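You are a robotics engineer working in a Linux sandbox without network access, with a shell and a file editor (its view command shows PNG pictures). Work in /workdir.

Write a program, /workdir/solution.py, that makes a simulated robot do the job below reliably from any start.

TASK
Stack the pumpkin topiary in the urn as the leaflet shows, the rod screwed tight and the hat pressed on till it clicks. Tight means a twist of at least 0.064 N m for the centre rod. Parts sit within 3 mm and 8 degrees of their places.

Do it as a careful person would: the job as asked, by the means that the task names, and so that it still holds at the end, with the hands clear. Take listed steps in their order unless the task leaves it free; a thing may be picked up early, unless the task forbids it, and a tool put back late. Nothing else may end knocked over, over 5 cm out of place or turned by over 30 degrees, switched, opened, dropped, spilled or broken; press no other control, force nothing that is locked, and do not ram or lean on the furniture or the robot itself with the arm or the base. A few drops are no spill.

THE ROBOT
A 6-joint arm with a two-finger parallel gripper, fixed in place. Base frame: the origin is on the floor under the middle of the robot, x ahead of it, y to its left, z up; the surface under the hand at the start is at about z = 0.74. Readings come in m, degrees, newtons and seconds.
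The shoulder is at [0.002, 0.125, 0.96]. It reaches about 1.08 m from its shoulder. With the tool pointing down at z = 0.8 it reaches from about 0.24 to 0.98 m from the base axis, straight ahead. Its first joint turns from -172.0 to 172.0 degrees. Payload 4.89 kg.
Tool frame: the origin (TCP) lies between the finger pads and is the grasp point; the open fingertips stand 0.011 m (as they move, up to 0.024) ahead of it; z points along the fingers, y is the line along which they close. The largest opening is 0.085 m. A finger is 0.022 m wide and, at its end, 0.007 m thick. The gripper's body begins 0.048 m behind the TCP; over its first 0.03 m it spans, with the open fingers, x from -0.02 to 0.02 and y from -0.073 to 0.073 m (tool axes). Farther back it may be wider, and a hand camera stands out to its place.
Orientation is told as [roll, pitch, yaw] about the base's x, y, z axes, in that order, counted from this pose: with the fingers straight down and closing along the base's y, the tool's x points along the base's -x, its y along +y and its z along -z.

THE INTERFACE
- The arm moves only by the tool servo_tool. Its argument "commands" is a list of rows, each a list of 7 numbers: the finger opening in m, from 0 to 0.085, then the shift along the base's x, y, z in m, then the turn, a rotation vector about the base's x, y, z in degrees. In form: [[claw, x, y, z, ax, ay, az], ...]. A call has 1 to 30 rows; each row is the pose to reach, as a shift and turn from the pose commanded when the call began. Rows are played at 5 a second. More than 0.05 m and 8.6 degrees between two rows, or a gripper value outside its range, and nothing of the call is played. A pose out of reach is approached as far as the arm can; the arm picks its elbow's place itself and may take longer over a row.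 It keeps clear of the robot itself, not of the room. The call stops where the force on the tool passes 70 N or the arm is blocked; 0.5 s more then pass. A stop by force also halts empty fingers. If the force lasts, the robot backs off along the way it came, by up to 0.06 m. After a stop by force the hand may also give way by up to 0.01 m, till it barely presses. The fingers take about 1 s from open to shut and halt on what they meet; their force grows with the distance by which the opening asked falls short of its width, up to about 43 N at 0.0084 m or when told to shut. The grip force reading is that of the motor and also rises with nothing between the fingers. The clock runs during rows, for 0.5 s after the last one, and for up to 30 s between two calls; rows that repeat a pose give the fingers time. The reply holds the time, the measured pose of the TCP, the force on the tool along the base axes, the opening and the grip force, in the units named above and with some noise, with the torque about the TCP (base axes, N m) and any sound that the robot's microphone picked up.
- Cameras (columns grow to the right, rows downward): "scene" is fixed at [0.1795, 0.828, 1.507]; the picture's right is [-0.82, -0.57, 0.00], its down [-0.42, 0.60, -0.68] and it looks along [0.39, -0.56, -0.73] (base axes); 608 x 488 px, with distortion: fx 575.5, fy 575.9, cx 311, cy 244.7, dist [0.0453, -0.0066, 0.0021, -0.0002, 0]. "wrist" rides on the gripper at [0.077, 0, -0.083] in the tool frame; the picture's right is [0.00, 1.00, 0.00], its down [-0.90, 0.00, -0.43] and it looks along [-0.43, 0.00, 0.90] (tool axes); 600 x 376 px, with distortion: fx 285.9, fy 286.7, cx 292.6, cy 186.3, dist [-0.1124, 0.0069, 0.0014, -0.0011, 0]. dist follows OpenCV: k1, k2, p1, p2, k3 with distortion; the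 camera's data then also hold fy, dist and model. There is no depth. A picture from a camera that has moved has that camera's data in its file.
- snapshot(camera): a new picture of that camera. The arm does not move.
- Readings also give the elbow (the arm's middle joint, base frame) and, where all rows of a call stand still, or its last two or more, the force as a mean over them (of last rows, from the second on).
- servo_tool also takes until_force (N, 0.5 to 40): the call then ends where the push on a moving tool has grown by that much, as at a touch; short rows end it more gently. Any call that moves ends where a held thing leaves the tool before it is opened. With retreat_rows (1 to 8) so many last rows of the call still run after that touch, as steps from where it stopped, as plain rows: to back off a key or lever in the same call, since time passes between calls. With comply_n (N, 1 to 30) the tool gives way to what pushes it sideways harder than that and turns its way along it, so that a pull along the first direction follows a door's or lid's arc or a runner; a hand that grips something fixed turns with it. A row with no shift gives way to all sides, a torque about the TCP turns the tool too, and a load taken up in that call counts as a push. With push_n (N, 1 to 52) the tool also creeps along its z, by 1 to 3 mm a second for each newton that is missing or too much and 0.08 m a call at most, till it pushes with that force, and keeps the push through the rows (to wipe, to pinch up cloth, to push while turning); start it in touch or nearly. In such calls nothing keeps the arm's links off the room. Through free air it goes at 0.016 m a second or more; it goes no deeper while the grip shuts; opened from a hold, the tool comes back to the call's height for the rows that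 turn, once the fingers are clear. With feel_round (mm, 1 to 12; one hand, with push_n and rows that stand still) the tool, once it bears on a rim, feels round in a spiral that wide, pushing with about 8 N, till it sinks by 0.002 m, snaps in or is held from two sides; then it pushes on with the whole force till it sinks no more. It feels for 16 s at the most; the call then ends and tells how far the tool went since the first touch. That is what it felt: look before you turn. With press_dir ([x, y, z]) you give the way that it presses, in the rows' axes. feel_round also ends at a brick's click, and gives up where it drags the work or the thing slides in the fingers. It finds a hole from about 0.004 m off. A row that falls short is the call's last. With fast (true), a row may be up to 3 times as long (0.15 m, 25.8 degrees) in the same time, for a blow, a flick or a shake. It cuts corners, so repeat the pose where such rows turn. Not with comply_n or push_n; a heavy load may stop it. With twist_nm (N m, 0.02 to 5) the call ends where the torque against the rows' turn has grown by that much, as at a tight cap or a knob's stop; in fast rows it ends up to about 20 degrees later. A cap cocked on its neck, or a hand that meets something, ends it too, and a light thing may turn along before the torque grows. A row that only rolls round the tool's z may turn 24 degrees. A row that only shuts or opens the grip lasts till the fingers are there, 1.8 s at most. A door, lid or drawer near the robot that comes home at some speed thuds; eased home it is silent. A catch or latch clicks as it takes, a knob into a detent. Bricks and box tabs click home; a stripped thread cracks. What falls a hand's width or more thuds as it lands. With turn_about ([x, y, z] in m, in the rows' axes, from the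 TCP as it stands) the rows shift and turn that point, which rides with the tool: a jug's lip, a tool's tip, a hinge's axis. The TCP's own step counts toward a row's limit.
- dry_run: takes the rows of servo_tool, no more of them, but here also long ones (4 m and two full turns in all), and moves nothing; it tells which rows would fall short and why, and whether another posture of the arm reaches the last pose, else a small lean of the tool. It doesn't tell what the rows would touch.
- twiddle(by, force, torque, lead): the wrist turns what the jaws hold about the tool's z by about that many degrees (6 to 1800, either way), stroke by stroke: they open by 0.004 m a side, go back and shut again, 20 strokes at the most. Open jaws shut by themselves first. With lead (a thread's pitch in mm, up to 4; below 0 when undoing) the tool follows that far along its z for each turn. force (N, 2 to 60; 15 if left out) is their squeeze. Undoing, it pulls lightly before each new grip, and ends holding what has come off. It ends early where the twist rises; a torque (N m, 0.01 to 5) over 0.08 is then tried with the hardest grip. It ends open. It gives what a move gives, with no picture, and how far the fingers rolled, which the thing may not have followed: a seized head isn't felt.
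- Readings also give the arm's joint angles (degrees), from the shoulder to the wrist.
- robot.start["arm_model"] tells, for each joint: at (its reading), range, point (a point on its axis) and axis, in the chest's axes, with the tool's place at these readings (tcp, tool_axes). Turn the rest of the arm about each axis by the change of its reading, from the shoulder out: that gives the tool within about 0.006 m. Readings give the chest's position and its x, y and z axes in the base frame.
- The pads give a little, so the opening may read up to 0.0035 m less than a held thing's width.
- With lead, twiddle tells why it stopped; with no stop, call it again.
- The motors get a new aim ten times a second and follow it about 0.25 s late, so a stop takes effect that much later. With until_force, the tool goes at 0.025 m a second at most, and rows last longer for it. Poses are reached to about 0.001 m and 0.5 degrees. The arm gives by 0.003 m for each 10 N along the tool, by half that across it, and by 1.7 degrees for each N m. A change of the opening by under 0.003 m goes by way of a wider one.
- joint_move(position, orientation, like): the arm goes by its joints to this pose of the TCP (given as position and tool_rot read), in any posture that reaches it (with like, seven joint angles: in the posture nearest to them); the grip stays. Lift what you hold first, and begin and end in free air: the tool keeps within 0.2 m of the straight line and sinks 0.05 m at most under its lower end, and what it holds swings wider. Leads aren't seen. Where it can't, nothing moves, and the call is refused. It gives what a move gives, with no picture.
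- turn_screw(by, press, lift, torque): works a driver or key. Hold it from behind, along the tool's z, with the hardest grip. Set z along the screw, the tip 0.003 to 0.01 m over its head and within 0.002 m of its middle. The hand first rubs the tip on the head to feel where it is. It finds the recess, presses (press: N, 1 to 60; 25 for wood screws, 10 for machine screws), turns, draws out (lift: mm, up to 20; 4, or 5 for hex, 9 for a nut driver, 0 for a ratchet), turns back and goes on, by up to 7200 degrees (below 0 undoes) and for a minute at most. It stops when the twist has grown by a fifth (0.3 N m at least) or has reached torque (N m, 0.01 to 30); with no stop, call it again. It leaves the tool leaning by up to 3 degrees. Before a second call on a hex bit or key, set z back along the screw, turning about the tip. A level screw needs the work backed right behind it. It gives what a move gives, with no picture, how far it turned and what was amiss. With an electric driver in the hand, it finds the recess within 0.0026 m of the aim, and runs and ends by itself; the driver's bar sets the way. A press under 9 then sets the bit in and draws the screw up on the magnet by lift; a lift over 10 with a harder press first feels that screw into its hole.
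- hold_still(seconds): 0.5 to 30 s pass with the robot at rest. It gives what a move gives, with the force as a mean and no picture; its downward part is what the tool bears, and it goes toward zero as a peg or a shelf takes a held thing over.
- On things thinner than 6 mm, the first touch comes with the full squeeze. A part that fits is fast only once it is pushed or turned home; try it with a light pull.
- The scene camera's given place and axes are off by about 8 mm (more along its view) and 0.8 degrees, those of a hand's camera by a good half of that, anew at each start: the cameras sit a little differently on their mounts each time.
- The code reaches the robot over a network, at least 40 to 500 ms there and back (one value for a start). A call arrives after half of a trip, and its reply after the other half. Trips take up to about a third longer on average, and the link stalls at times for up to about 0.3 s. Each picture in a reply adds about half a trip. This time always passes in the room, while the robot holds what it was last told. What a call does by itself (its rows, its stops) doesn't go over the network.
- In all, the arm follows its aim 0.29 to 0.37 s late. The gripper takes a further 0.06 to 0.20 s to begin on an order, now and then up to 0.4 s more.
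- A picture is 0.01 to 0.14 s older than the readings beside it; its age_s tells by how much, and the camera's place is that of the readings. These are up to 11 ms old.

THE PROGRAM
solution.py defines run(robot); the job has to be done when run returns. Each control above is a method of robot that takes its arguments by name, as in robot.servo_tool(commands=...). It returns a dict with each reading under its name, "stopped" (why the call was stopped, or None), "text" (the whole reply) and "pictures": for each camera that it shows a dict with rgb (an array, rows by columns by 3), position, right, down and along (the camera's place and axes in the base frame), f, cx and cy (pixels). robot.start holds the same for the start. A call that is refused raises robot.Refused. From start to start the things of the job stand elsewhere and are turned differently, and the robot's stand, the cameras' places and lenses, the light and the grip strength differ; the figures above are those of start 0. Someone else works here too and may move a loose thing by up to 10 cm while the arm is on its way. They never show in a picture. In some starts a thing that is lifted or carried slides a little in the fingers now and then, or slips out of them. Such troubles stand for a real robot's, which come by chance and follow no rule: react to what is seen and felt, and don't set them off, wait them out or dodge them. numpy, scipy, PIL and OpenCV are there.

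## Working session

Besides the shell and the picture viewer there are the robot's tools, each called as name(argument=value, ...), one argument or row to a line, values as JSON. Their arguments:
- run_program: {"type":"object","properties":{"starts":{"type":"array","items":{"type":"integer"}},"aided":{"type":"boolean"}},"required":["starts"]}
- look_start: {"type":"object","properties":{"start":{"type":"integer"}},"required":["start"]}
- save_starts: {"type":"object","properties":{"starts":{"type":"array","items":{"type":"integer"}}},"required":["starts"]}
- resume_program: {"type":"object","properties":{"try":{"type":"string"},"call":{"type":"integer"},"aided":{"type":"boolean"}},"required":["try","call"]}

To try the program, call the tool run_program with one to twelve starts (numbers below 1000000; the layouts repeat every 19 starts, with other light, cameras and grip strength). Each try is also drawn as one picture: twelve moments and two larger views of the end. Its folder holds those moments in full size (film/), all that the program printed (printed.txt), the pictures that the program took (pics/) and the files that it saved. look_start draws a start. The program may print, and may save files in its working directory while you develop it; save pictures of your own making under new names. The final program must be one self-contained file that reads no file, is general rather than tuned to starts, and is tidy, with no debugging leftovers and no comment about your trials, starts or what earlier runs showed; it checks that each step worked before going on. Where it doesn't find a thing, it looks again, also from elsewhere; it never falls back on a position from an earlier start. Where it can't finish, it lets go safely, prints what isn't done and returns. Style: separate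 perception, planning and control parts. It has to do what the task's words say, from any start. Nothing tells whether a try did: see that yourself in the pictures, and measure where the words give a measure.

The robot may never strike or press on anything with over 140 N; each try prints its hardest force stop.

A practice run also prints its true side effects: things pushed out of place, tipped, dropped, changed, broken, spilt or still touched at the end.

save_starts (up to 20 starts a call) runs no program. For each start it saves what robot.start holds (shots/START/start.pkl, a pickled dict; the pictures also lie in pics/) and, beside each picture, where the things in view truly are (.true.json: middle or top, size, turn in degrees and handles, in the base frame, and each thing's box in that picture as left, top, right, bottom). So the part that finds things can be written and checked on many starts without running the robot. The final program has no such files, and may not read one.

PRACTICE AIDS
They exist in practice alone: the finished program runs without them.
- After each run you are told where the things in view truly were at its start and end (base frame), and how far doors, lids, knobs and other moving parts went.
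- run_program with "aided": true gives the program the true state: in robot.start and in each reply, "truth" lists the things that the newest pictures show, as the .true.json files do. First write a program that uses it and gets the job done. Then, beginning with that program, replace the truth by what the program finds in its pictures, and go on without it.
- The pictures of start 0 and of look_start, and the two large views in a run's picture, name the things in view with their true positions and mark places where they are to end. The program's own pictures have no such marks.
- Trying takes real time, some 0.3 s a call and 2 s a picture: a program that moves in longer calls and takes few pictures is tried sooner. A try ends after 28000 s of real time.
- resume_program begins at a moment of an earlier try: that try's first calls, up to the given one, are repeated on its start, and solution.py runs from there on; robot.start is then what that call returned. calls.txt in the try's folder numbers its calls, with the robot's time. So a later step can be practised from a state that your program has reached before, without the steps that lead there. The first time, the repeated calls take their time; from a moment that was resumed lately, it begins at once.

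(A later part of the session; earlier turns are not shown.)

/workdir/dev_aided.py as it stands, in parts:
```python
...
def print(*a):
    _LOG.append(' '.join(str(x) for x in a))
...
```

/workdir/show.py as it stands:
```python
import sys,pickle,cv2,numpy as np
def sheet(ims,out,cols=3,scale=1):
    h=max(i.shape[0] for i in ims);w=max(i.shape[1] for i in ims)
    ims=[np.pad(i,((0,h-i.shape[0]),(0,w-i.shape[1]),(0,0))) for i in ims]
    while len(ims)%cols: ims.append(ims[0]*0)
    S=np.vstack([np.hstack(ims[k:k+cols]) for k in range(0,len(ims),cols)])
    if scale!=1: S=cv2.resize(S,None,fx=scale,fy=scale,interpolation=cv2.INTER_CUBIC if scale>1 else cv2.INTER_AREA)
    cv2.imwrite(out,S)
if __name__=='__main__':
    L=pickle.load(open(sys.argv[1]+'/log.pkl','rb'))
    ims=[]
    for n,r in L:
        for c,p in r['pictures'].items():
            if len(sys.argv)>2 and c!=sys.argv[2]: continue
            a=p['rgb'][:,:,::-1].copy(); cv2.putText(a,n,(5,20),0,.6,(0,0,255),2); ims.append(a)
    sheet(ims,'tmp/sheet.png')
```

```bash
cd /workdir && cat > ds.py <<'EOF'
import pickle,cv2,numpy as np,glob
from show import sheet
def load(run):
    L=pickle.load(open(f'/workdir/runs/{run}/log.pkl','rb'))
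    for e in L:
        if 'pic' in e: e['pic']['rgb']=cv2.imdecode(e['pic']['rgb'],1)
    return L
def bgr(e,label=True):
    a=e['pic']['rgb'][:,:,::-1].copy()
    if label: cv2.putText(a,e['tag'],(5,20),0,.6,(0,0,255),2)
    return a
EOF
python3 -c "
from ds import *
L=load('012_start8')
print([(i,e['tag'],e['cam']) for i,e in enumerate(L)])
print({k:v for k,v in L[1]['pic'].items() if k!='rgb'})
for t in L[0]['truth']: print(t)
sheet([bgr(e) for e in L[:12]],'tmp/a.png',3)
"; tail -5 runs/012_start8/printed.txt
```

```text
[(0, 'start', 'scene'), (1, 'start', 'wrist'), (2, 'survey', 'wrist'), (3, 'survey', 'wrist'), (4, 'survey', 'wrist'), (5, 'survey', 'scene'), (6, 'calib', 'wrist'), (7, 'calib', 'wrist'), (8, 'calib', 'wrist'), (9, 'calib', 'wrist'), (10, 'calib', 'wrist'), (11, 'side centre rod', 'wrist'), (12, 'side centre rod', 'wrist'), (13, 'pre centre rod', 'wrist'), (14, 'at centre rod', 'wrist'), (15, 'lifted centre rod', 'wrist'), (16, 'over stud', 'wrist'), (17, 'over stud', 'scene'), (18, 'near stud', 'wrist'), (19, 'on stud', 'wrist'), (20, 'tight', 'wrist'), (21, 'top orange pumpkin', 'wrist'), (22, 'pre orange pumpkin', 'wrist'), (23, 'at orange pumpkin', 'wrist'), (24, 'lifted orange pumpkin', 'wrist'), (25, 'over rod orange pumpkin', 'wrist'), (26, 'near rod orange pumpkin', 'wrist'), (27, 'placed orange pumpkin', 'wrist'), (28, 'top leaf collar', 'wrist'), (29, 'pre leaf collar', 'wrist'), (30, 'at leaf collar', 'wrist'), (31, 'lifted leaf collar', 'wrist'), (32, 'over rod leaf collar', 'wrist'), (33, 'near rod leaf collar', 'wrist'), (34, 'placed leaf collar', 'wrist'), (35, 'top white pumpkin', 'wrist'), (36, 'pre white pumpkin', 'wrist'), (37, 'at white pumpkin', 'wrist'), (38, 'lifted white pumpkin', 'wrist'), (39, 'over rod white pumpkin', 'wrist'),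 (40, 'near rod white pumpkin', 'wrist'), (41, 'placed white pumpkin', 'wrist'), (42, 'top leaf collar', 'wrist'), (43, 'pre leaf collar', 'wrist'), (44, 'at leaf collar', 'wrist'), (45, 'lifted leaf collar', 'wrist'), (46, 'over rod leaf collar', 'wrist'), (47, 'near rod leaf collar', 'wrist'), (48, 'placed leaf collar', 'wrist'), (49, 'top purple pumpkin', 'wrist'), (50, 'pre purple pumpkin', 'wrist'), (51, 'at purple pumpkin', 'wrist'), (52, 'lifted purple pumpkin', 'wrist'), (53, 'over rod purple pumpkin', 'wrist'), (54, 'near rod purple pumpkin', 'wrist'), (55, 'placed purple pumpkin', 'wrist'), (56, 'top witch hat', 'wrist'), (57, 'pre witch hat', 'wrist'), (58, 'at witch hat', 'wrist'), (59, 'lifted witch hat', 'wrist'), (60, 'over rod witch hat', 'wrist'), (61, 'near rod witch hat', 'wrist'), (62, 'hat on', 'wrist'), (63, 'placed witch hat', 'wrist'), (64, 'final', 'wrist'), (65, 'final', 'scene')]
{'position': array([0.4786, 0.0718, 1.1953]), 'right': array([-7.e-04,  1.e+00,  1.e-04]), 'down': array([9.024e-01, 5.000e-04, 4.307e-01]), 'along': array([ 4.307e-01,  4.000e-04, -9.025e-01]), 'f': 285.9, 'cx': 292.6, 'cy': 186.3, 'fy': 286.7, 'dist': array([-0.1124,  0.0069,  0.0014, -0.0011,  0.    ]), 'model': 'radial', 'age_s': 0.09}
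{'name': 'granite urn', 'centre': [0.568, 0.349, 0.781], 'size': [0.11, 0.11, 0.082], 'yaw': -18.0, 'tilt': 0, 'foot_top_z': [0.74, 0.822]}
{'name': 'large bored pumpkin', 'centre': [0.7, 0.298, 0.76], 'size': [0.057, 0.057, 0.04], 'yaw': 73.0, 'tilt': 0, 'foot_top_z': [0.74, 0.78]}
{'name': 'leaf collar', 'centre': [0.453, 0.36, 0.744], 'size': [0.047, 0.047, 0.009], 'yaw': 88.0, 'tilt': 0, 'foot_top_z': [0.74, 0.749]}
{'name': 'medium bored pumpkin', 'centre': [0.63, 0.151, 0.761], 'size': [0.049, 0.049, 0.035], 'yaw': -71.0, 'tilt': 0, 'foot_top_z': [0.744, 0.779]}
{'name': 'leaf collar', 'centre': [0.4, 0.496, 0.744], 'size': [0.047, 0.047, 0.009], 'yaw': -109.0, 'tilt': 0, 'foot_top_z': [0.74, 0.749]}
{'name': 'small bored pumpkin', 'centre': [0.401, 0.177, 0.755], 'size': [0.041, 0.041, 0.03], 'yaw': -14.0, 'tilt': 0, 'foot_top_z': [0.74, 0.77]}
{'name': 'centre rod', 'centre': [0.635, 0.515, 0.814], 'size': [0.012, 0.012, 0.136], 'yaw': -90.0, 'tilt': 0, 'foot_top_z': [0.746, 0.882]}
{'name': 'witch hat', 'centre': [0.697, 0.392, 0.768], 'size': [0.056, 0.056, 0.056], 'yaw': -145.0, 'tilt': 0, 'foot_top_z': [0.74, 0.796]}
{'name': 'pumpkin tray', 'centre': [0.58, 0.17, 0.746], 'size': [0.17, 0.21, 0.012], 'yaw': -90.0, 'tilt': 0, 'foot_top_z': [0.74, 0.752]}
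{'name': 'purple t-shirt', 'centre': [0.732, -0.055, 0.776], 'corners': [[0.627, -0.106, 0.745], [0.704, -0.146, 0.753], [0.835, 0.006, 0.746], [0.75, 0.042, 0.751]], 'top_z': 0.865, 'own_corners': [[0.732, 0.025, 0.742], [0.743, -0.047, 0.742], [0.64, -0.102, 0.741], [0.815, 0.0, 0.741]], 'lies_open': 0.19, 'neck': [0.719, -0.137, 0.745]}
```

View /workdir/tmp/a.png

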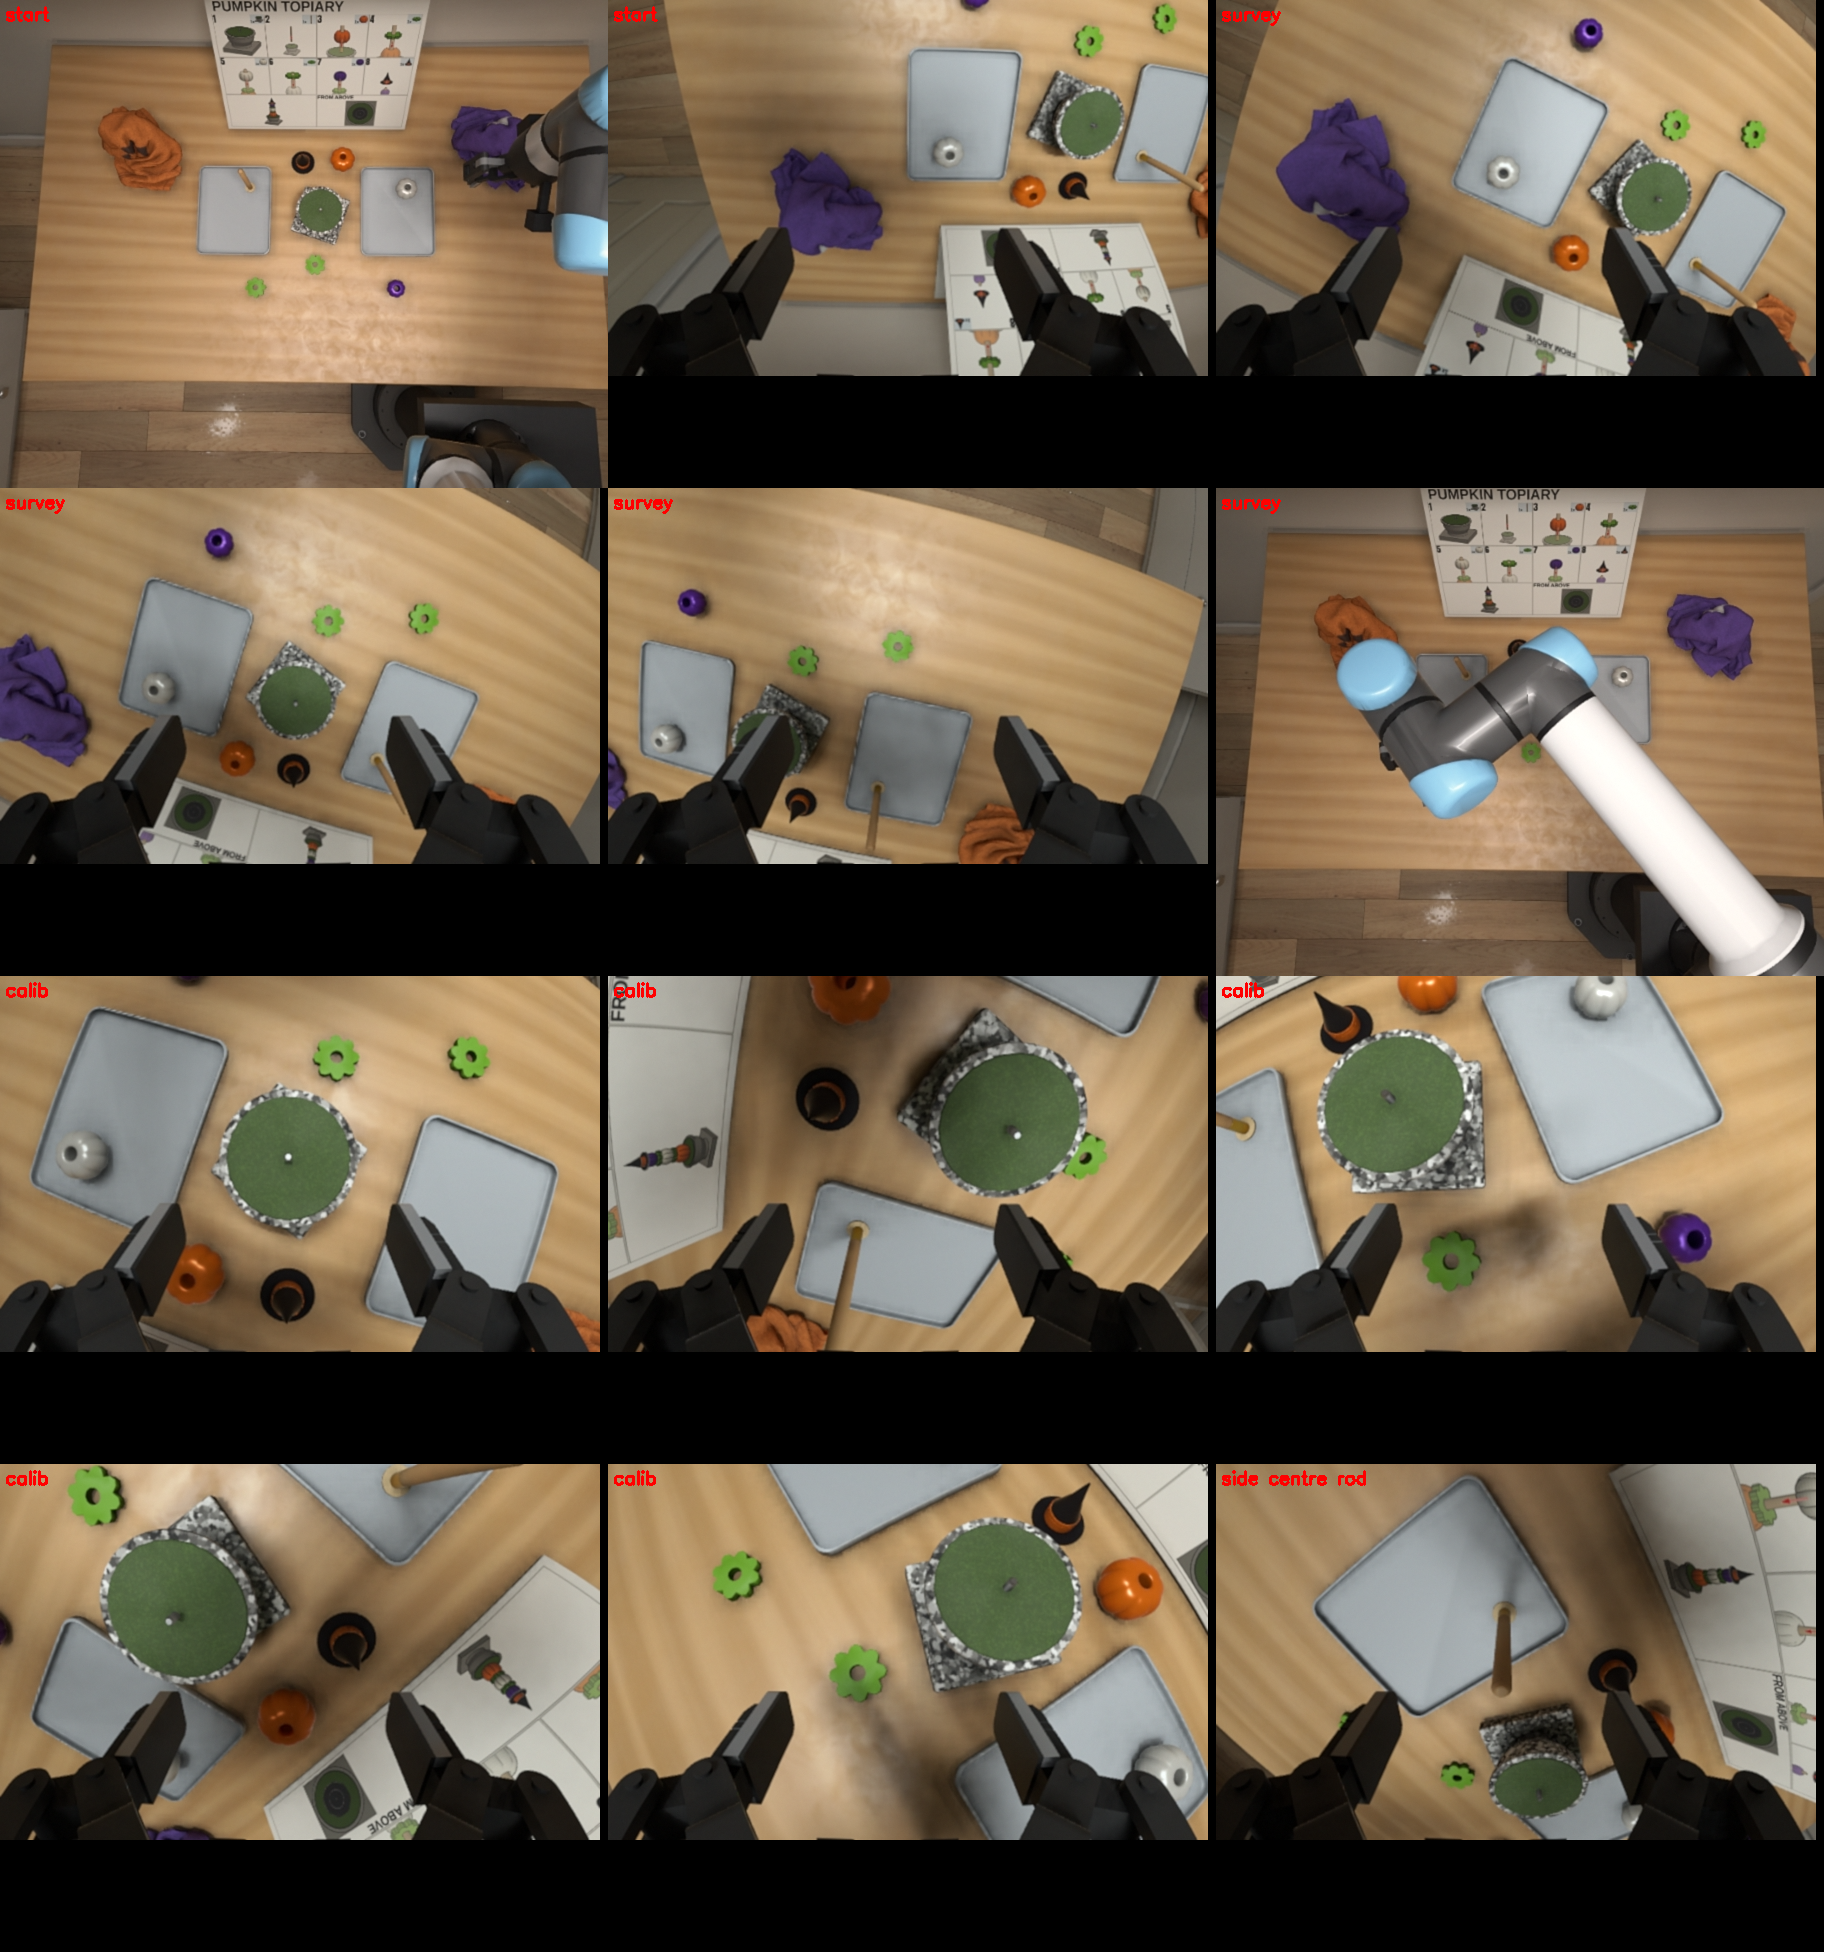

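```bash
cd /workdir && python3 -c "
from ds import *
L=load('012_start8')
sheet([bgr(L[i]) for i in (13,14,15,16,18,20,21,22,23,24,25,26,27,29,31,32,36,38,39,41)],'tmp/a.png',4,.8)
sheet([bgr(L[i]) for i in (46,48,50,52,53,55,56,57,58,59,60,61,62,63,64,65)],'tmp/b.png',4,.8)
"
```

```text
(no output)
```

View /workdir/tmp/a.png

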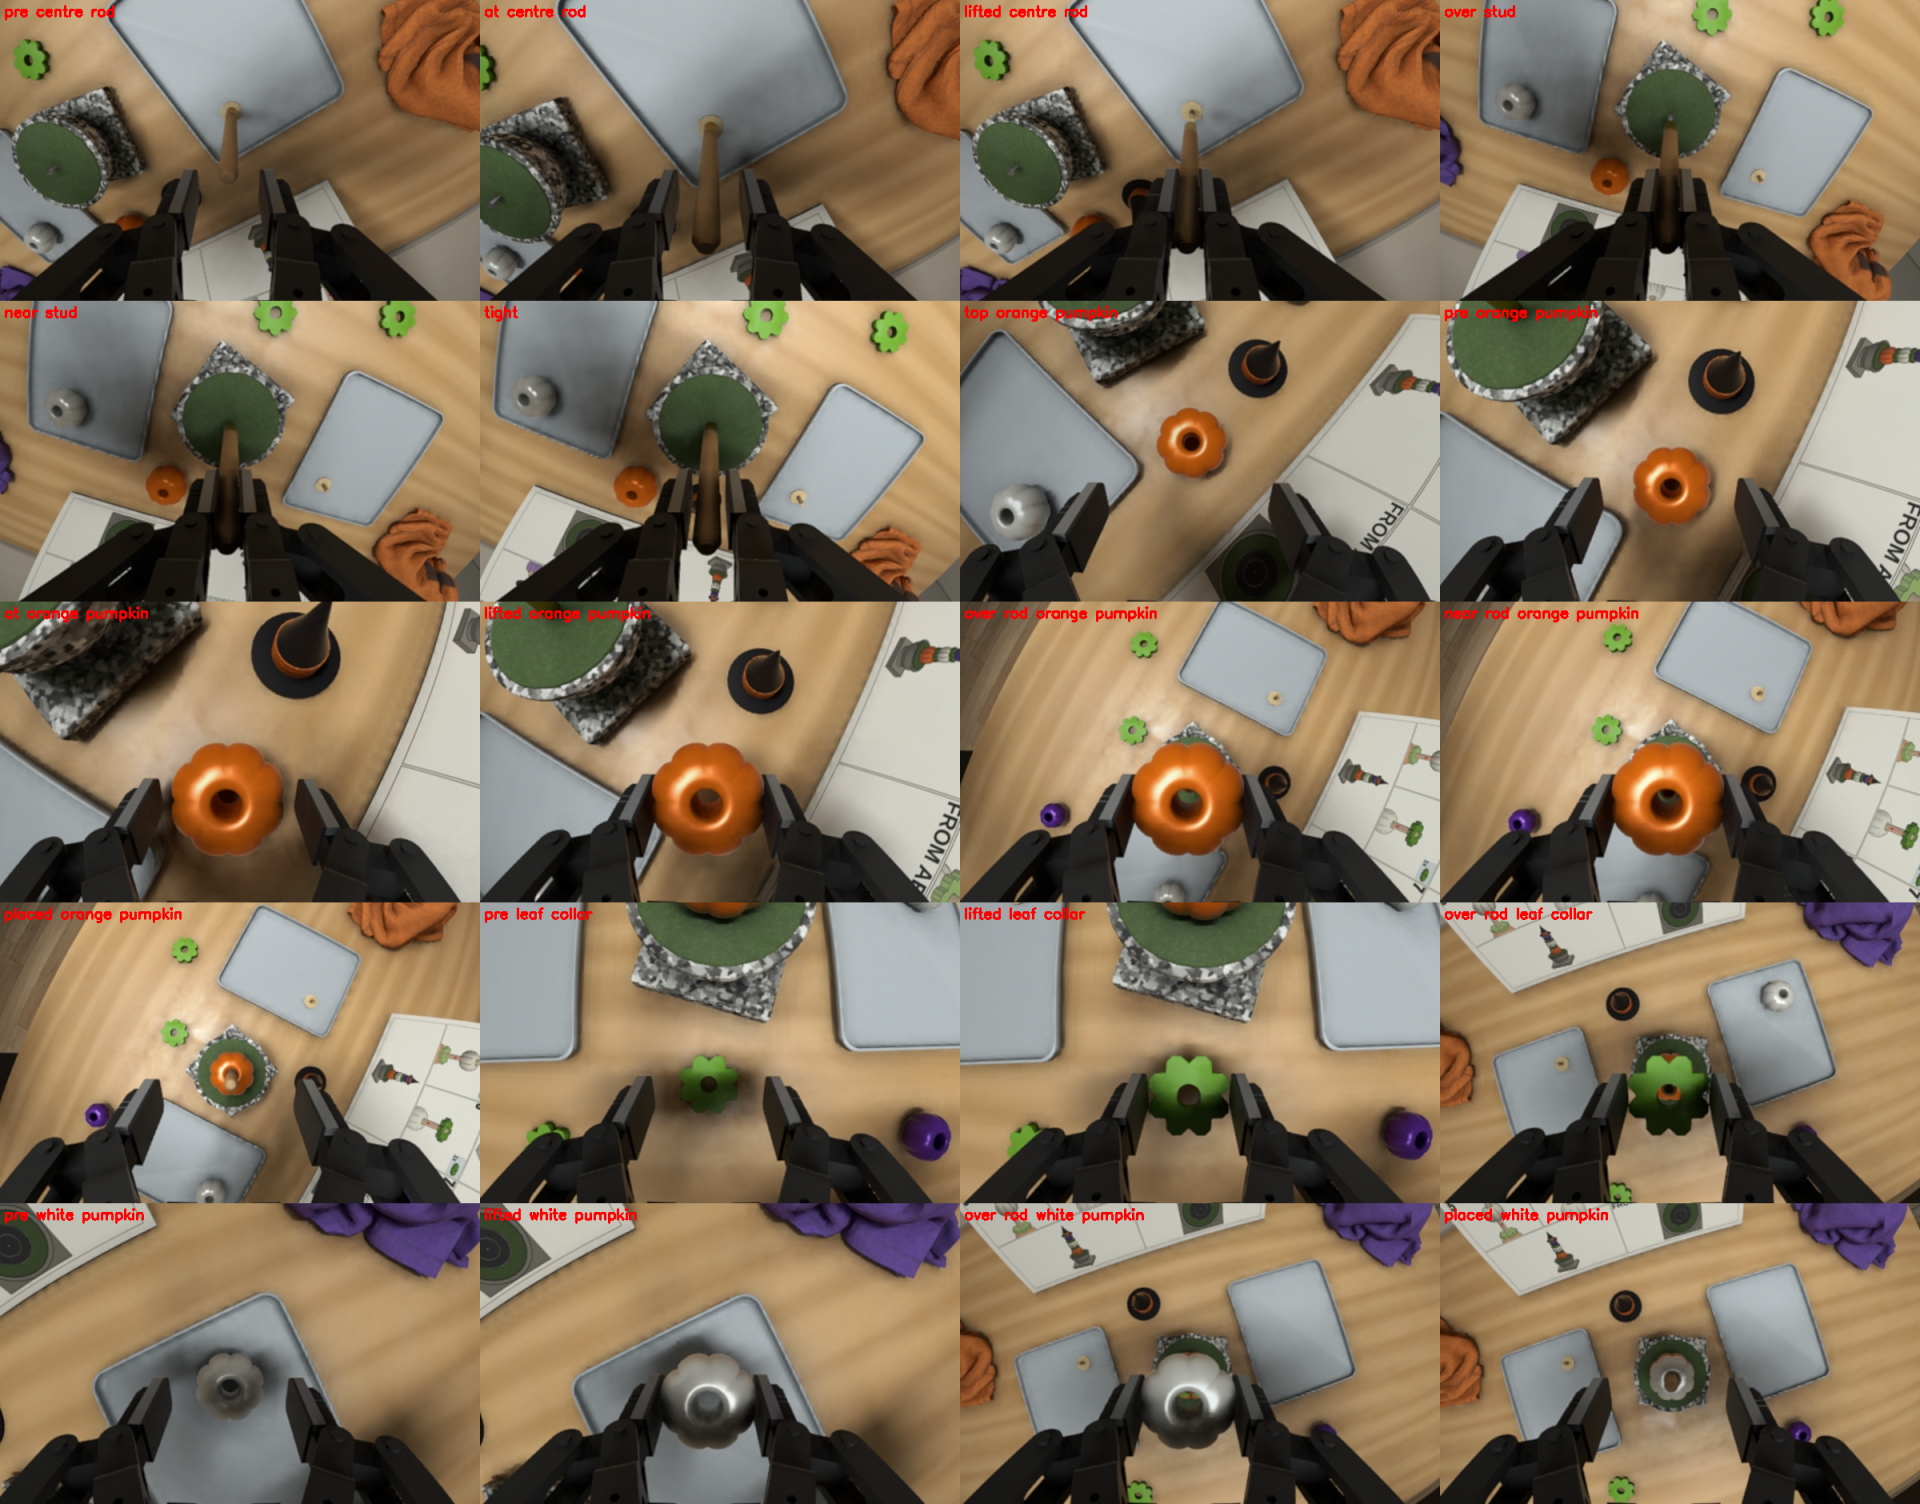

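View /workdir/tmp/b.png

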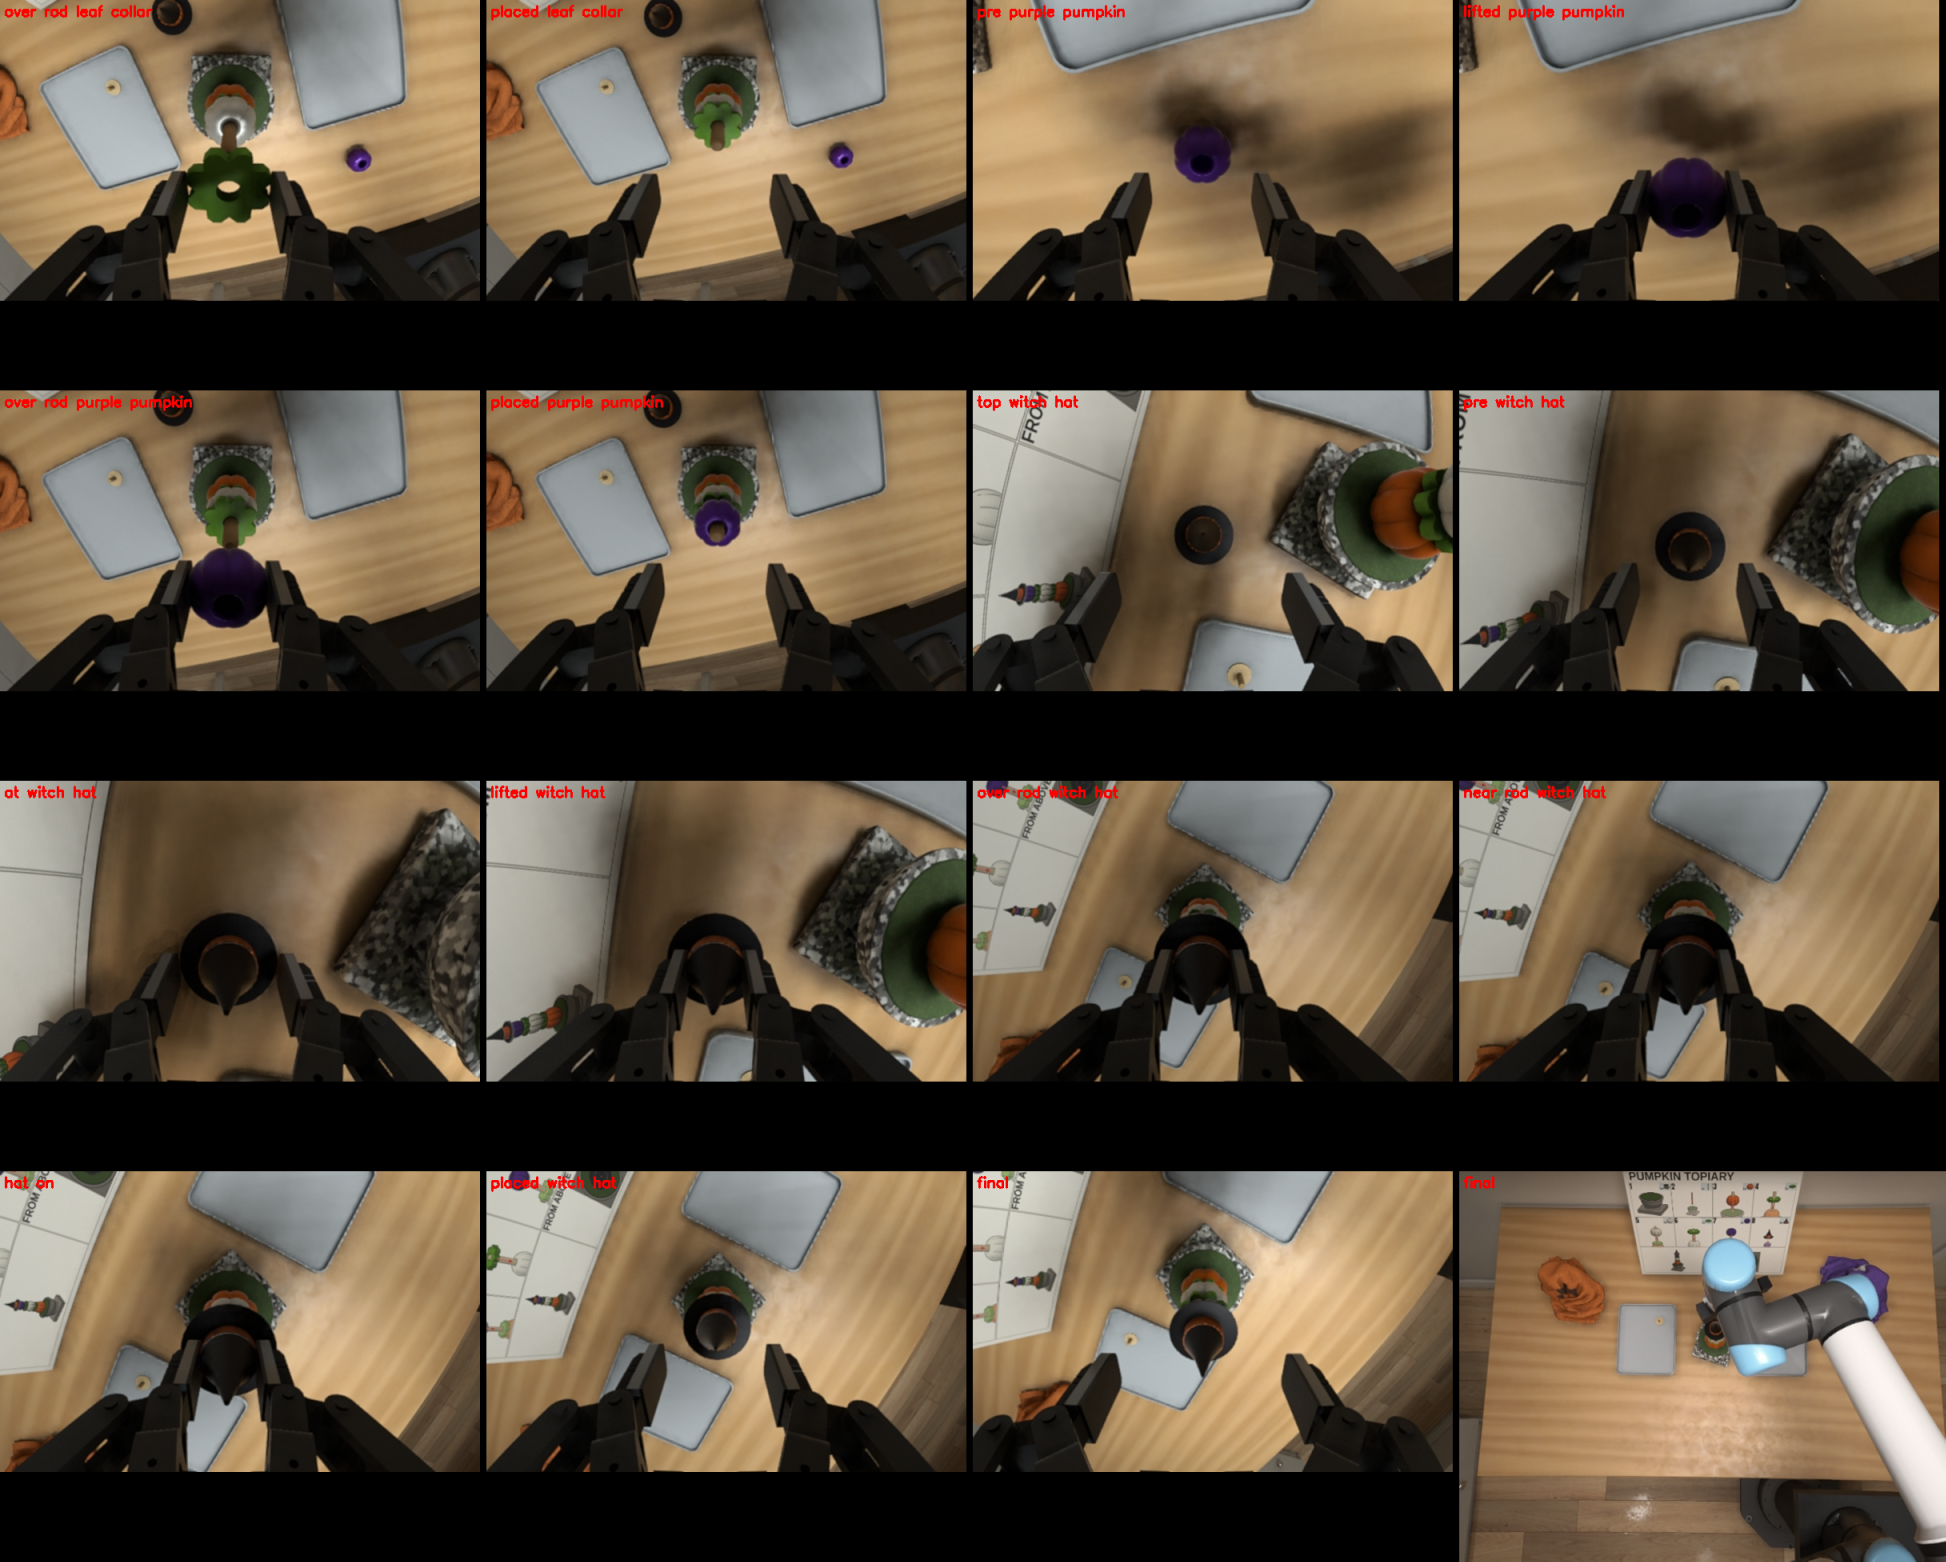

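```bash
cd /workdir && tail -32 runs/012_start20/log.txt | cut -c1-260; echo; grep -n "EARLY" runs/012_start7/log.txt; n=$(grep -n "EARLY" runs/012_start7/log.txt | head -1 | cut -d: -f1); sed -n "$((n-10)),$((n+34))p" runs/012_start7/log.txt | cut -c1-250
```

```text
   . twidd 248.4 [0.2489, -0.5533, 0.9243] [0.0, -0.1, -86.8] F [0.1, 0.0, 0.0] T [0.01, -0.01, 0.02] g 0.0189 0.0 the twist at the wrist rose to the torque asked for {'fingers rolled': 331.0, 'strokes': 5}
tight centre rod [0.249, -0.553, 0.878] tilt 0 in tool [ 0.4  0.1 46.3] yaw 0.8
   . servo 249.9 [0.2487, -0.5543, 0.9841] [0.0, -0.1, -86.8] F [-0.1, -0.6, -0.6] T [0.01, 0.0, 0.0] g 0.0398 0.1  
   . servo 256.1 [0.2137, -0.4739, 1.0804] [0.1, 17.5, -145.7] F [0.3, -0.7, 0.1] T [0.01, 0.02, 0.01] g 0.0848 0.1  
   . servo 259.6 [0.0876, -0.6085, 0.8462] [-0.2, 25.6, -172.2] F [-0.3, -0.9, 0.5] T [0.01, 0.02, -0.02] g 0.085 0.0  
MOVED orange pumpkin [ 0.122 -0.604  0.764] [ 0.054 -0.649  0.764]
   . servo 261.5 [0.0506, -0.6485, 0.823] [0.0, 27.0, -174.1] F [0.2, 0.0, 0.3] T [-0.01, -0.03, 0.0] g 0.072 0.0  
GRASP orange pumpkin Pose(point=array([ 0.04938969, -0.64948456,  0.77309808]), yaw=np.float64(-174.0), lean=27, roll=0.0)
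   . servo 263.0 [0.049, -0.6498, 0.7808] [0.0, 27.0, -174.1] F [0.1, 0.2, -0.2] T [0.02, 0.01, 0.0] g 0.072 0.2  
   . servo 264.1 [0.0501, -0.6503, 0.7809] [0.0, 26.9, -174.1] F [0.3, 0.4, -0.1] T [-0.01, 0.01, -0.03] g 0.072 0.3  
   . servo 265.2 [0.0483, -0.6494, 0.781] [0.0, 27.0, -173.6] F [0.2, 0.3, 0.6] T [-0.01, 0.04, 0.01] g 0.072 0.0  
   . servo 266.4 [0.0499, -0.6487, 0.7811] [0.0, 27.0, -174.1] F [-0.1, -0.6, -0.2] T [0.03, 0.03, 0.01] g 0.072 0.1  
   . servo 267.7 [0.0494, -0.6497, 0.7729] [0.0, 27.0, -174.1] F [0.0, -0.3, 0.7] T [0.01, -0.01, -0.01] g 0.072 0.0  
at orange pumpkin large bored pumpkin [0.054, -0.649, 0.764] tilt 0 in tool [ 0.1 -0.2 10. ] yaw 0.1
   . servo 269.6 [0.0494, -0.6497, 0.7732] [0.0, 27.0, -174.1] F [-0.02, -0.25, -0.04] T [-0.02, 0.01, -0.02] g 0.0566 24.7  
   . servo 270.9 [0.0507, -0.6485, 0.8229] [0.0, 27.0, -174.1] F [-0.3, 0.5, 0.5] T [0.0, 0.02, -0.01] g 0.0566 24.7  
lifted orange pumpkin large bored pumpkin [0.056, -0.648, 0.814] tilt 0 in tool [ 0.7  0.  10.3] yaw -0.9
time_s: 270.9
position: [0.0507, -0.6485, 0.8229]
tool_rot: [0.0, 27.0, -174.1]
force: [-0.3, 0.5, 0.5]
wrist_torque: [0.0, 0.02, -0.01]
grip_width: 0.0566
finger_force: 24.7
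joint angles: [-111.7, 36.2, 0.0, 91.9, 114.8, 66.3, 59.6]
elbow: [-0.0269, -0.2361, 1.302]
joints allow a turn about the tool's z of: [110.0, -230.0]
chest position: [-0.0001, -0.0002, 0.96]
chest axes: [[1.0, 0.0, 0.0], [0.0, 1.0, 0.0], [0.0, 0.0, 1.0]]
   . hold_ 277.0 [0.0507, -0.6485, 0.8228] [0.0, 27.0, -174.1] F [-0.08, -0.03, -0.11] T [-0.05, 0.02, 0.02] g 0.0566 24.5  
lost large bored pumpkin [0.056, -0.648, 0.814] tilt 0 in tool [ 0.7  0.  10.3] yaw -0.9
TROUBLE no clear path was found for the arm

72:EARLY [0.6863292  0.41501117 0.94139004]
77:EARLY [0.68626402 0.41463756 0.91258686]
82:EARLY [0.68621647 0.41432865 0.91128785]
87:EARLY [0.68631647 0.41432865 0.90998785]
92:EARLY [0.68651647 0.41422865 0.90898785]
   . servo 272.3 [0.6816, 0.2307, 0.8238] [0.0, 27.0, 76.6] F [-0.3, 0.4, -0.7] T [0.02, -0.01, 0.02] g 0.0573 33.3  
lifted orange pumpkin large bored pumpkin [0.681, 0.226, 0.815] tilt 4 in tool [ 0.2 -0.5 10. ] yaw 0.4
   . servo 276.5 [0.685, 0.4227, 1.0026] [0.0, 26.8, 101.1] F [0.04, 0.64, -0.1] T [-0.03, -0.01, 0.0] g 0.0573 33.1  
over rod orange pumpkin large bored pumpkin [0.686, 0.418, 0.994] tilt 4 in tool [ 0.4 -0.1  9.8] yaw -0.1
   . servo 278.0 [0.6867, 0.4181, 0.9793] [-0.1, 26.8, 101.0] F [0.5, 0.5, -0.8] T [0.01, -0.04, 0.01] g 0.0573 33.8  
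   . servo 279.2 [0.6862, 0.4194, 0.9796] [-0.1, 27.3, 101.0] F [0.2, 0.1, 0.5] T [0.01, 0.04, 0.02] g 0.0573 33.5  
   . servo 280.4 [0.6873, 0.4194, 0.9786] [-0.1, 27.3, 101.0] F [0.0, -0.2, -0.7] T [0.01, 0.0, 0.01] g 0.0573 33.8  
   . servo 281.6 [0.6863, 0.4203, 0.9787] [0.5, 26.8, 101.3] F [0.6, 0.4, -0.3] T [-0.02, 0.0, 0.0] g 0.0573 33.6  
near rod orange pumpkin large bored pumpkin [0.687, 0.416, 0.97] tilt 4 in tool [-0.   0.1  9.7] yaw -0.3
   . servo 283.3 [0.6862, 0.4195, 0.9702] [0.6, 26.8, 101.3] F [-1.4, -0.3, 1.7] T [-0.03, 0.01, -0.02] g 0.0573 33.3 stopped in row 4: the force on the tool changed by as much as was aske 
EARLY [0.6863292  0.41501117 0.94139004]
early large bored pumpkin [0.687, 0.415, 0.961] tilt 3 in tool [-0.1 -0.  10.3] yaw -0.3
   . hold_ 285.3 [0.6866, 0.4195, 0.9705] [0.6, 26.8, 101.3] F [-2.34, -0.62, 0.58] T [-0.03, 0.06, -0.02] g 0.0573 33.6  
   . servo 286.7 [0.6855, 0.4196, 0.9706] [0.5, 26.8, 101.3] F [0.03, -0.29, -0.34] T [0.0, 0.0, 0.01] g 0.0573 33.9  
   . servo 289.0 [0.686, 0.4191, 0.9414] [0.3, 26.8, 101.2] F [-0.6, -0.4, -2.1] T [-0.04, 0.02, 0.02] g 0.0573 33.1 stopped in row 8: the force on the tool changed by as much as was aske 
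EARLY [0.68626402 0.41463756 0.91258686]
early large bored pumpkin [0.687, 0.415, 0.933] tilt 4 in tool [-0.  -0.2  9.4] yaw -0.2
   . hold_ 290.9 [0.686, 0.419, 0.9421] [0.2, 26.8, 101.1] F [-0.13, -0.6, -1.71] T [0.0, 0.07, -0.01] g 0.0573 33.5  
   . servo 292.3 [0.686, 0.419, 0.9422] [0.2, 26.9, 101.1] F [-0.35, -0.44, -0.45] T [-0.02, 0.05, -0.03] g 0.0573 33.6  
   . servo 293.6 [0.686, 0.4188, 0.9401] [0.4, 26.8, 101.2] F [1.3, 0.5, -2.2] T [-0.02, 0.11, 0.01] g 0.0573 33.1 stopped in row 3: the force on the tool changed by as much as was aske 
EARLY [0.68621647 0.41432865 0.91128785]
early large bored pumpkin [0.687, 0.414, 0.931] tilt 4 in tool [ 0.3 -0.1 10.3] yaw -0.2
   . hold_ 295.5 [0.6858, 0.4188, 0.9404] [0.3, 26.8, 101.2] F [0.4, 0.2, -2.14] T [-0.02, 0.08, -0.02] g 0.0573 33.6  
   . servo 296.9 [0.6858, 0.4188, 0.9406] [0.3, 26.8, 101.2] F [0.29, 0.02, -1.35] T [0.03, 0.12, 0.01] g 0.0573 33.1  
   . servo 298.1 [0.6861, 0.4188, 0.9388] [0.4, 26.8, 101.2] F [0.3, 0.6, -3.2] T [-0.03, 0.14, 0.01] g 0.0573 33.0 stopped in row 3: the force on the tool changed by as much as was aske 
EARLY [0.68631647 0.41432865 0.90998785]
early large bored pumpkin [0.687, 0.414, 0.93] tilt 4 in tool [ 0.4 -0.  10.1] yaw -0.2
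   . hold_ 300.0 [0.686, 0.4189, 0.9397] [0.3, 26.8, 101.2] F [0.66, 0.74, -2.65] T [-0.02, 0.08, 0.02] g 0.0573 33.1  
   . servo 301.4 [0.686, 0.419, 0.9399] [0.3, 26.8, 101.2] F [0.42, 0.52, -1.59] T [0.03, 0.06, 0.0] g 0.0573 33.1  
   . servo 302.7 [0.6863, 0.4187, 0.9378] [0.4, 26.8, 101.2] F [1.2, 2.0, -4.2] T [-0.05, 0.14, 0.02] g 0.0573 33.3 stopped in row 3: the force on the tool changed by as much as was aske 
EARLY [0.68651647 0.41422865 0.90898785]
early large bored pumpkin [0.687, 0.414, 0.929] tilt 4 in tool [ 0.3  0.2 10. ] yaw -0.2
   . hold_ 304.6 [0.6859, 0.4183, 0.9385] [0.4, 26.7, 101.2] F [0.3, 2.1, -2.96] T [0.02, 0.17, 0.0] g 0.0573 33.8  
   . servo 306.0 [0.6866, 0.4191, 0.9388] [0.5, 26.9, 101.3] F [-2.86, -0.78, -2.6] T [-0.03, 0.2, -0.01] g 0.0573 33.3  
FOOT orange pumpkin [0.68678659 0.41457078 0.90999668] seat 0.81
   . servo 307.8 [0.6864, 0.419, 0.94] [0.0, 26.9, 101.0] F [-0.32, -0.23, -0.3] T [-0.02, 0.01, -0.03] g 0.0717 0.0  {'heard': 'thud'}
   . servo 309.4 [0.6851, 0.4197, 1.0191] [0.0, 26.8, 101.0] F [0.1, -0.9, -0.7] T [0.05, 0.0, -0.02] g 0.0717 0.0  
   . servo 312.9 [0.5358, 0.5121, 0.8272] [0.0, 25.3, 107.8] F [-0.6, -0.3, -0.2] T [-0.04, -0.03, 0.02] g 0.0851 0.0  
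   . servo 314.7 [0.5437, 0.4879, 0.8155] [-0.2, 27.1, 108.0] F [-0.3, -0.5, -0.4] T [0.04, 0.0, 0.02] g 0.0603 0.0  
GRASP leaf collar Pose(point=array([0.54342984, 0.48683246, 0.76643341]), yaw=np.float64(108.0), lean=27, roll=0.0)
   . servo 316.4 [0.5431, 0.4883, 0.7757] [0.4, 27.1, 108.2] F [-0.9, -0.2, -0.4] T [-0.03, 0.0, 0.01] g 0.0603 0.1  
   . servo 317.6 [0.5431, 0.4871, 0.7741] [-0.2, 27.1, 108.0] F [-0.3, -0.9, -0.1] T [0.01, 0.0, -0.01] g 0.0603 0.0  
   . servo 318.7 [0.5432, 0.4871, 0.7741] [-0.2, 27.1, 108.0] F [-0.2, -0.4, 0.1] T [0.04, 0.0, 0.0] g 0.0603 0.1  
   . servo 319.9 [0.5437, 0.4862, 0.7657] [0.4, 27.1, 108.2] F [0.0, 0.0, 0.1] T [0.01, 0.01, 0.01] g 0.0603 0.1  
   . servo 321.1 [0.5437, 0.4861, 0.7668] [-0.3, 26.6, 107.9] F [-0.5, 0.1, -0.2] T [-0.01, 0.01, -0.01] g 0.0603 0.1  
```

```bash
cd /workdir && tail -30 runs/012_start20/calls.txt | cut -c1-200; ls runs/012_start20; python3 -c "
from ds import *
L=load('012_start20'); r=L[-1]['reading']; print(r)
import pickle
for k in range(19):
    s=pickle.load(open(f'shots/{k}/start.pkl','rb')); print(k,s['arm_model']['point'][0],s['chest position'],s['joint angles'])
"
```

```text
109 267.7 s servo_tool
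110 267.8 s snapshot
111 269.6 s servo_tool
112 270.9 s servo_tool
113 271.2 s snapshot
114 271.4 s dry_run
115 271.6 s dry_run
116 271.7 s dry_run
117 271.8 s dry_run
118 271.9 s dry_run
119 272.1 s dry_run
120 272.2 s dry_run
121 272.3 s dry_run
122 272.5 s dry_run
123 272.6 s dry_run
124 272.8 s dry_run
125 272.9 s dry_run
126 273.0 s dry_run
127 273.2 s dry_run
128 273.3 s dry_run
129 273.6 s dry_run
130 273.7 s dry_run
131 273.9 s dry_run
132 274.0 s dry_run
133 274.1 s dry_run
134 274.2 s dry_run
135 274.4 s dry_run
136 277.0 s hold_still
137 277.1 s snapshot
138 277.3 s snapshot
calls.txt
film
film.png
log.pkl
log.txt
pics
printed.txt
solution.py
{'stopped': None, 'time_s': 277.0, 'position': [0.0507, -0.6485, 0.8228], 'tool_rot': [0.0, 27.0, -174.1], 'force': [-0.1, 0.5, -0.2], 'mean force': [-0.08, -0.03, -0.11], 'wrist_torque': [-0.05, 0.02, 0.02], 'grip_width': 0.0566, 'finger_force': 24.5, 'joint angles': [-111.7, 36.2, 0.0, 91.9, 114.8, 66.3, 59.6], 'elbow': [-0.0269, -0.2361, 1.302], 'chest position': [-0.0001, -0.0002, 0.96], 'chest axes': [[1.0, 0.0, 0.0], [0.0, 1.0, 0.0], [0.0, 0.0, 1.0]]}
0 [0.06, 0.0, 0.0] [0.0003, 0.0, 0.9598] [24.8, -10.5, 0.0, 106.0, 95.5, 90.0, 24.8]
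1 [0.06, 0.0, 0.0] [-0.0001, -0.0, 0.9601] [-99.4, -3.9, 0.0, 104.4, 100.5, 90.0, -99.4]
2 [0.06, 0.0, 0.0] [0.0, -0.0, 0.9601] [-67.9, 4.3, 0.0, 99.3, 103.7, 90.0, -67.9]
3 [0.06, 0.0, 0.0] [0.0, 0.0001, 0.9601] [-47.8, 10.6, 0.0, 93.7, 104.3, 90.0, -47.8]
4 [0.06, 0.0, 0.0] [-0.0001, -0.0001, 0.9601] [22.2, 7.4, 0.0, 97.2, 104.6, 89.9, 22.2]
5 [0.06, 0.0, 0.0] [-0.0, -0.0002, 0.9601] [-34.2, -14.0, 0.0, 120.8, 106.8, 90.0, -34.2]
6 [0.06, 0.0, 0.0] [0.0001, 0.0001, 0.96] [55.6, -11.1, 0.0, 107.1, 95.9, 90.0, 55.6]
7 [0.06, 0.0, 0.0] [-0.0002, 0.0001, 0.9601] [15.5, 10.4, 0.0, 93.3, 103.7, 90.0, 15.5]
8 [0.06, 0.0, 0.0] [-0.0001, 0.0001, 0.96] [-7.3, -1.1, 0.0, 95.8, 94.7, 90.0, -7.3]
9 [0.06, 0.0, 0.0] [0.0, 0.0, 0.9599] [-37.3, -5.7, 0.0, 106.2, 100.5, 90.0, -37.3]
10 [0.06, 0.0, 0.0] [-0.0, -0.0001, 0.9599] [31.6, 5.6, 0.0, 97.6, 103.2, 90.0, 31.6]
11 [0.06, 0.0, 0.0] [-0.0001, 0.0001, 0.9601] [-55.0, -8.0, 0.0, 106.4, 98.3, 90.0, -55.0]
12 [0.06, 0.0, 0.0] [0.0, -0.0001, 0.9598] [-108.3, 7.4, 0.0, 86.7, 94.2, 90.0, -108.2]
13 [0.06, 0.0, 0.0] [-0.0002, 0.0001, 0.9599] [-26.7, -0.5, 0.0, 95.3, 94.8, 90.0, -26.7]
14 [0.06, 0.0, 0.0] [-0.0, 0.0001, 0.96] [-98.8, -1.4, 0.0, 98.1, 96.7, 90.0, -98.8]
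15 [0.06, 0.0, 0.0] [0.0, 0.0001, 0.9598] [30.5, -8.7, 0.0, 117.8, 109.1, 90.0, 30.5]
16 [0.06, 0.0, 0.0] [0.0001, -0.0002, 0.9601] [-92.9, 8.5, 0.0, 87.4, 96.0, 90.0, -92.9]
17 [0.06, 0.0, 0.0] [-0.0001, -0.0, 0.96] [76.8, 7.1, 0.0, 90.2, 97.3, 90.0, 76.8]
18 [0.06, 0.0, 0.0] [-0.0, -0.0002, 0.96] [-32.2, 13.0, 0.0, 93.8, 106.8, 90.0, -32.2]
```

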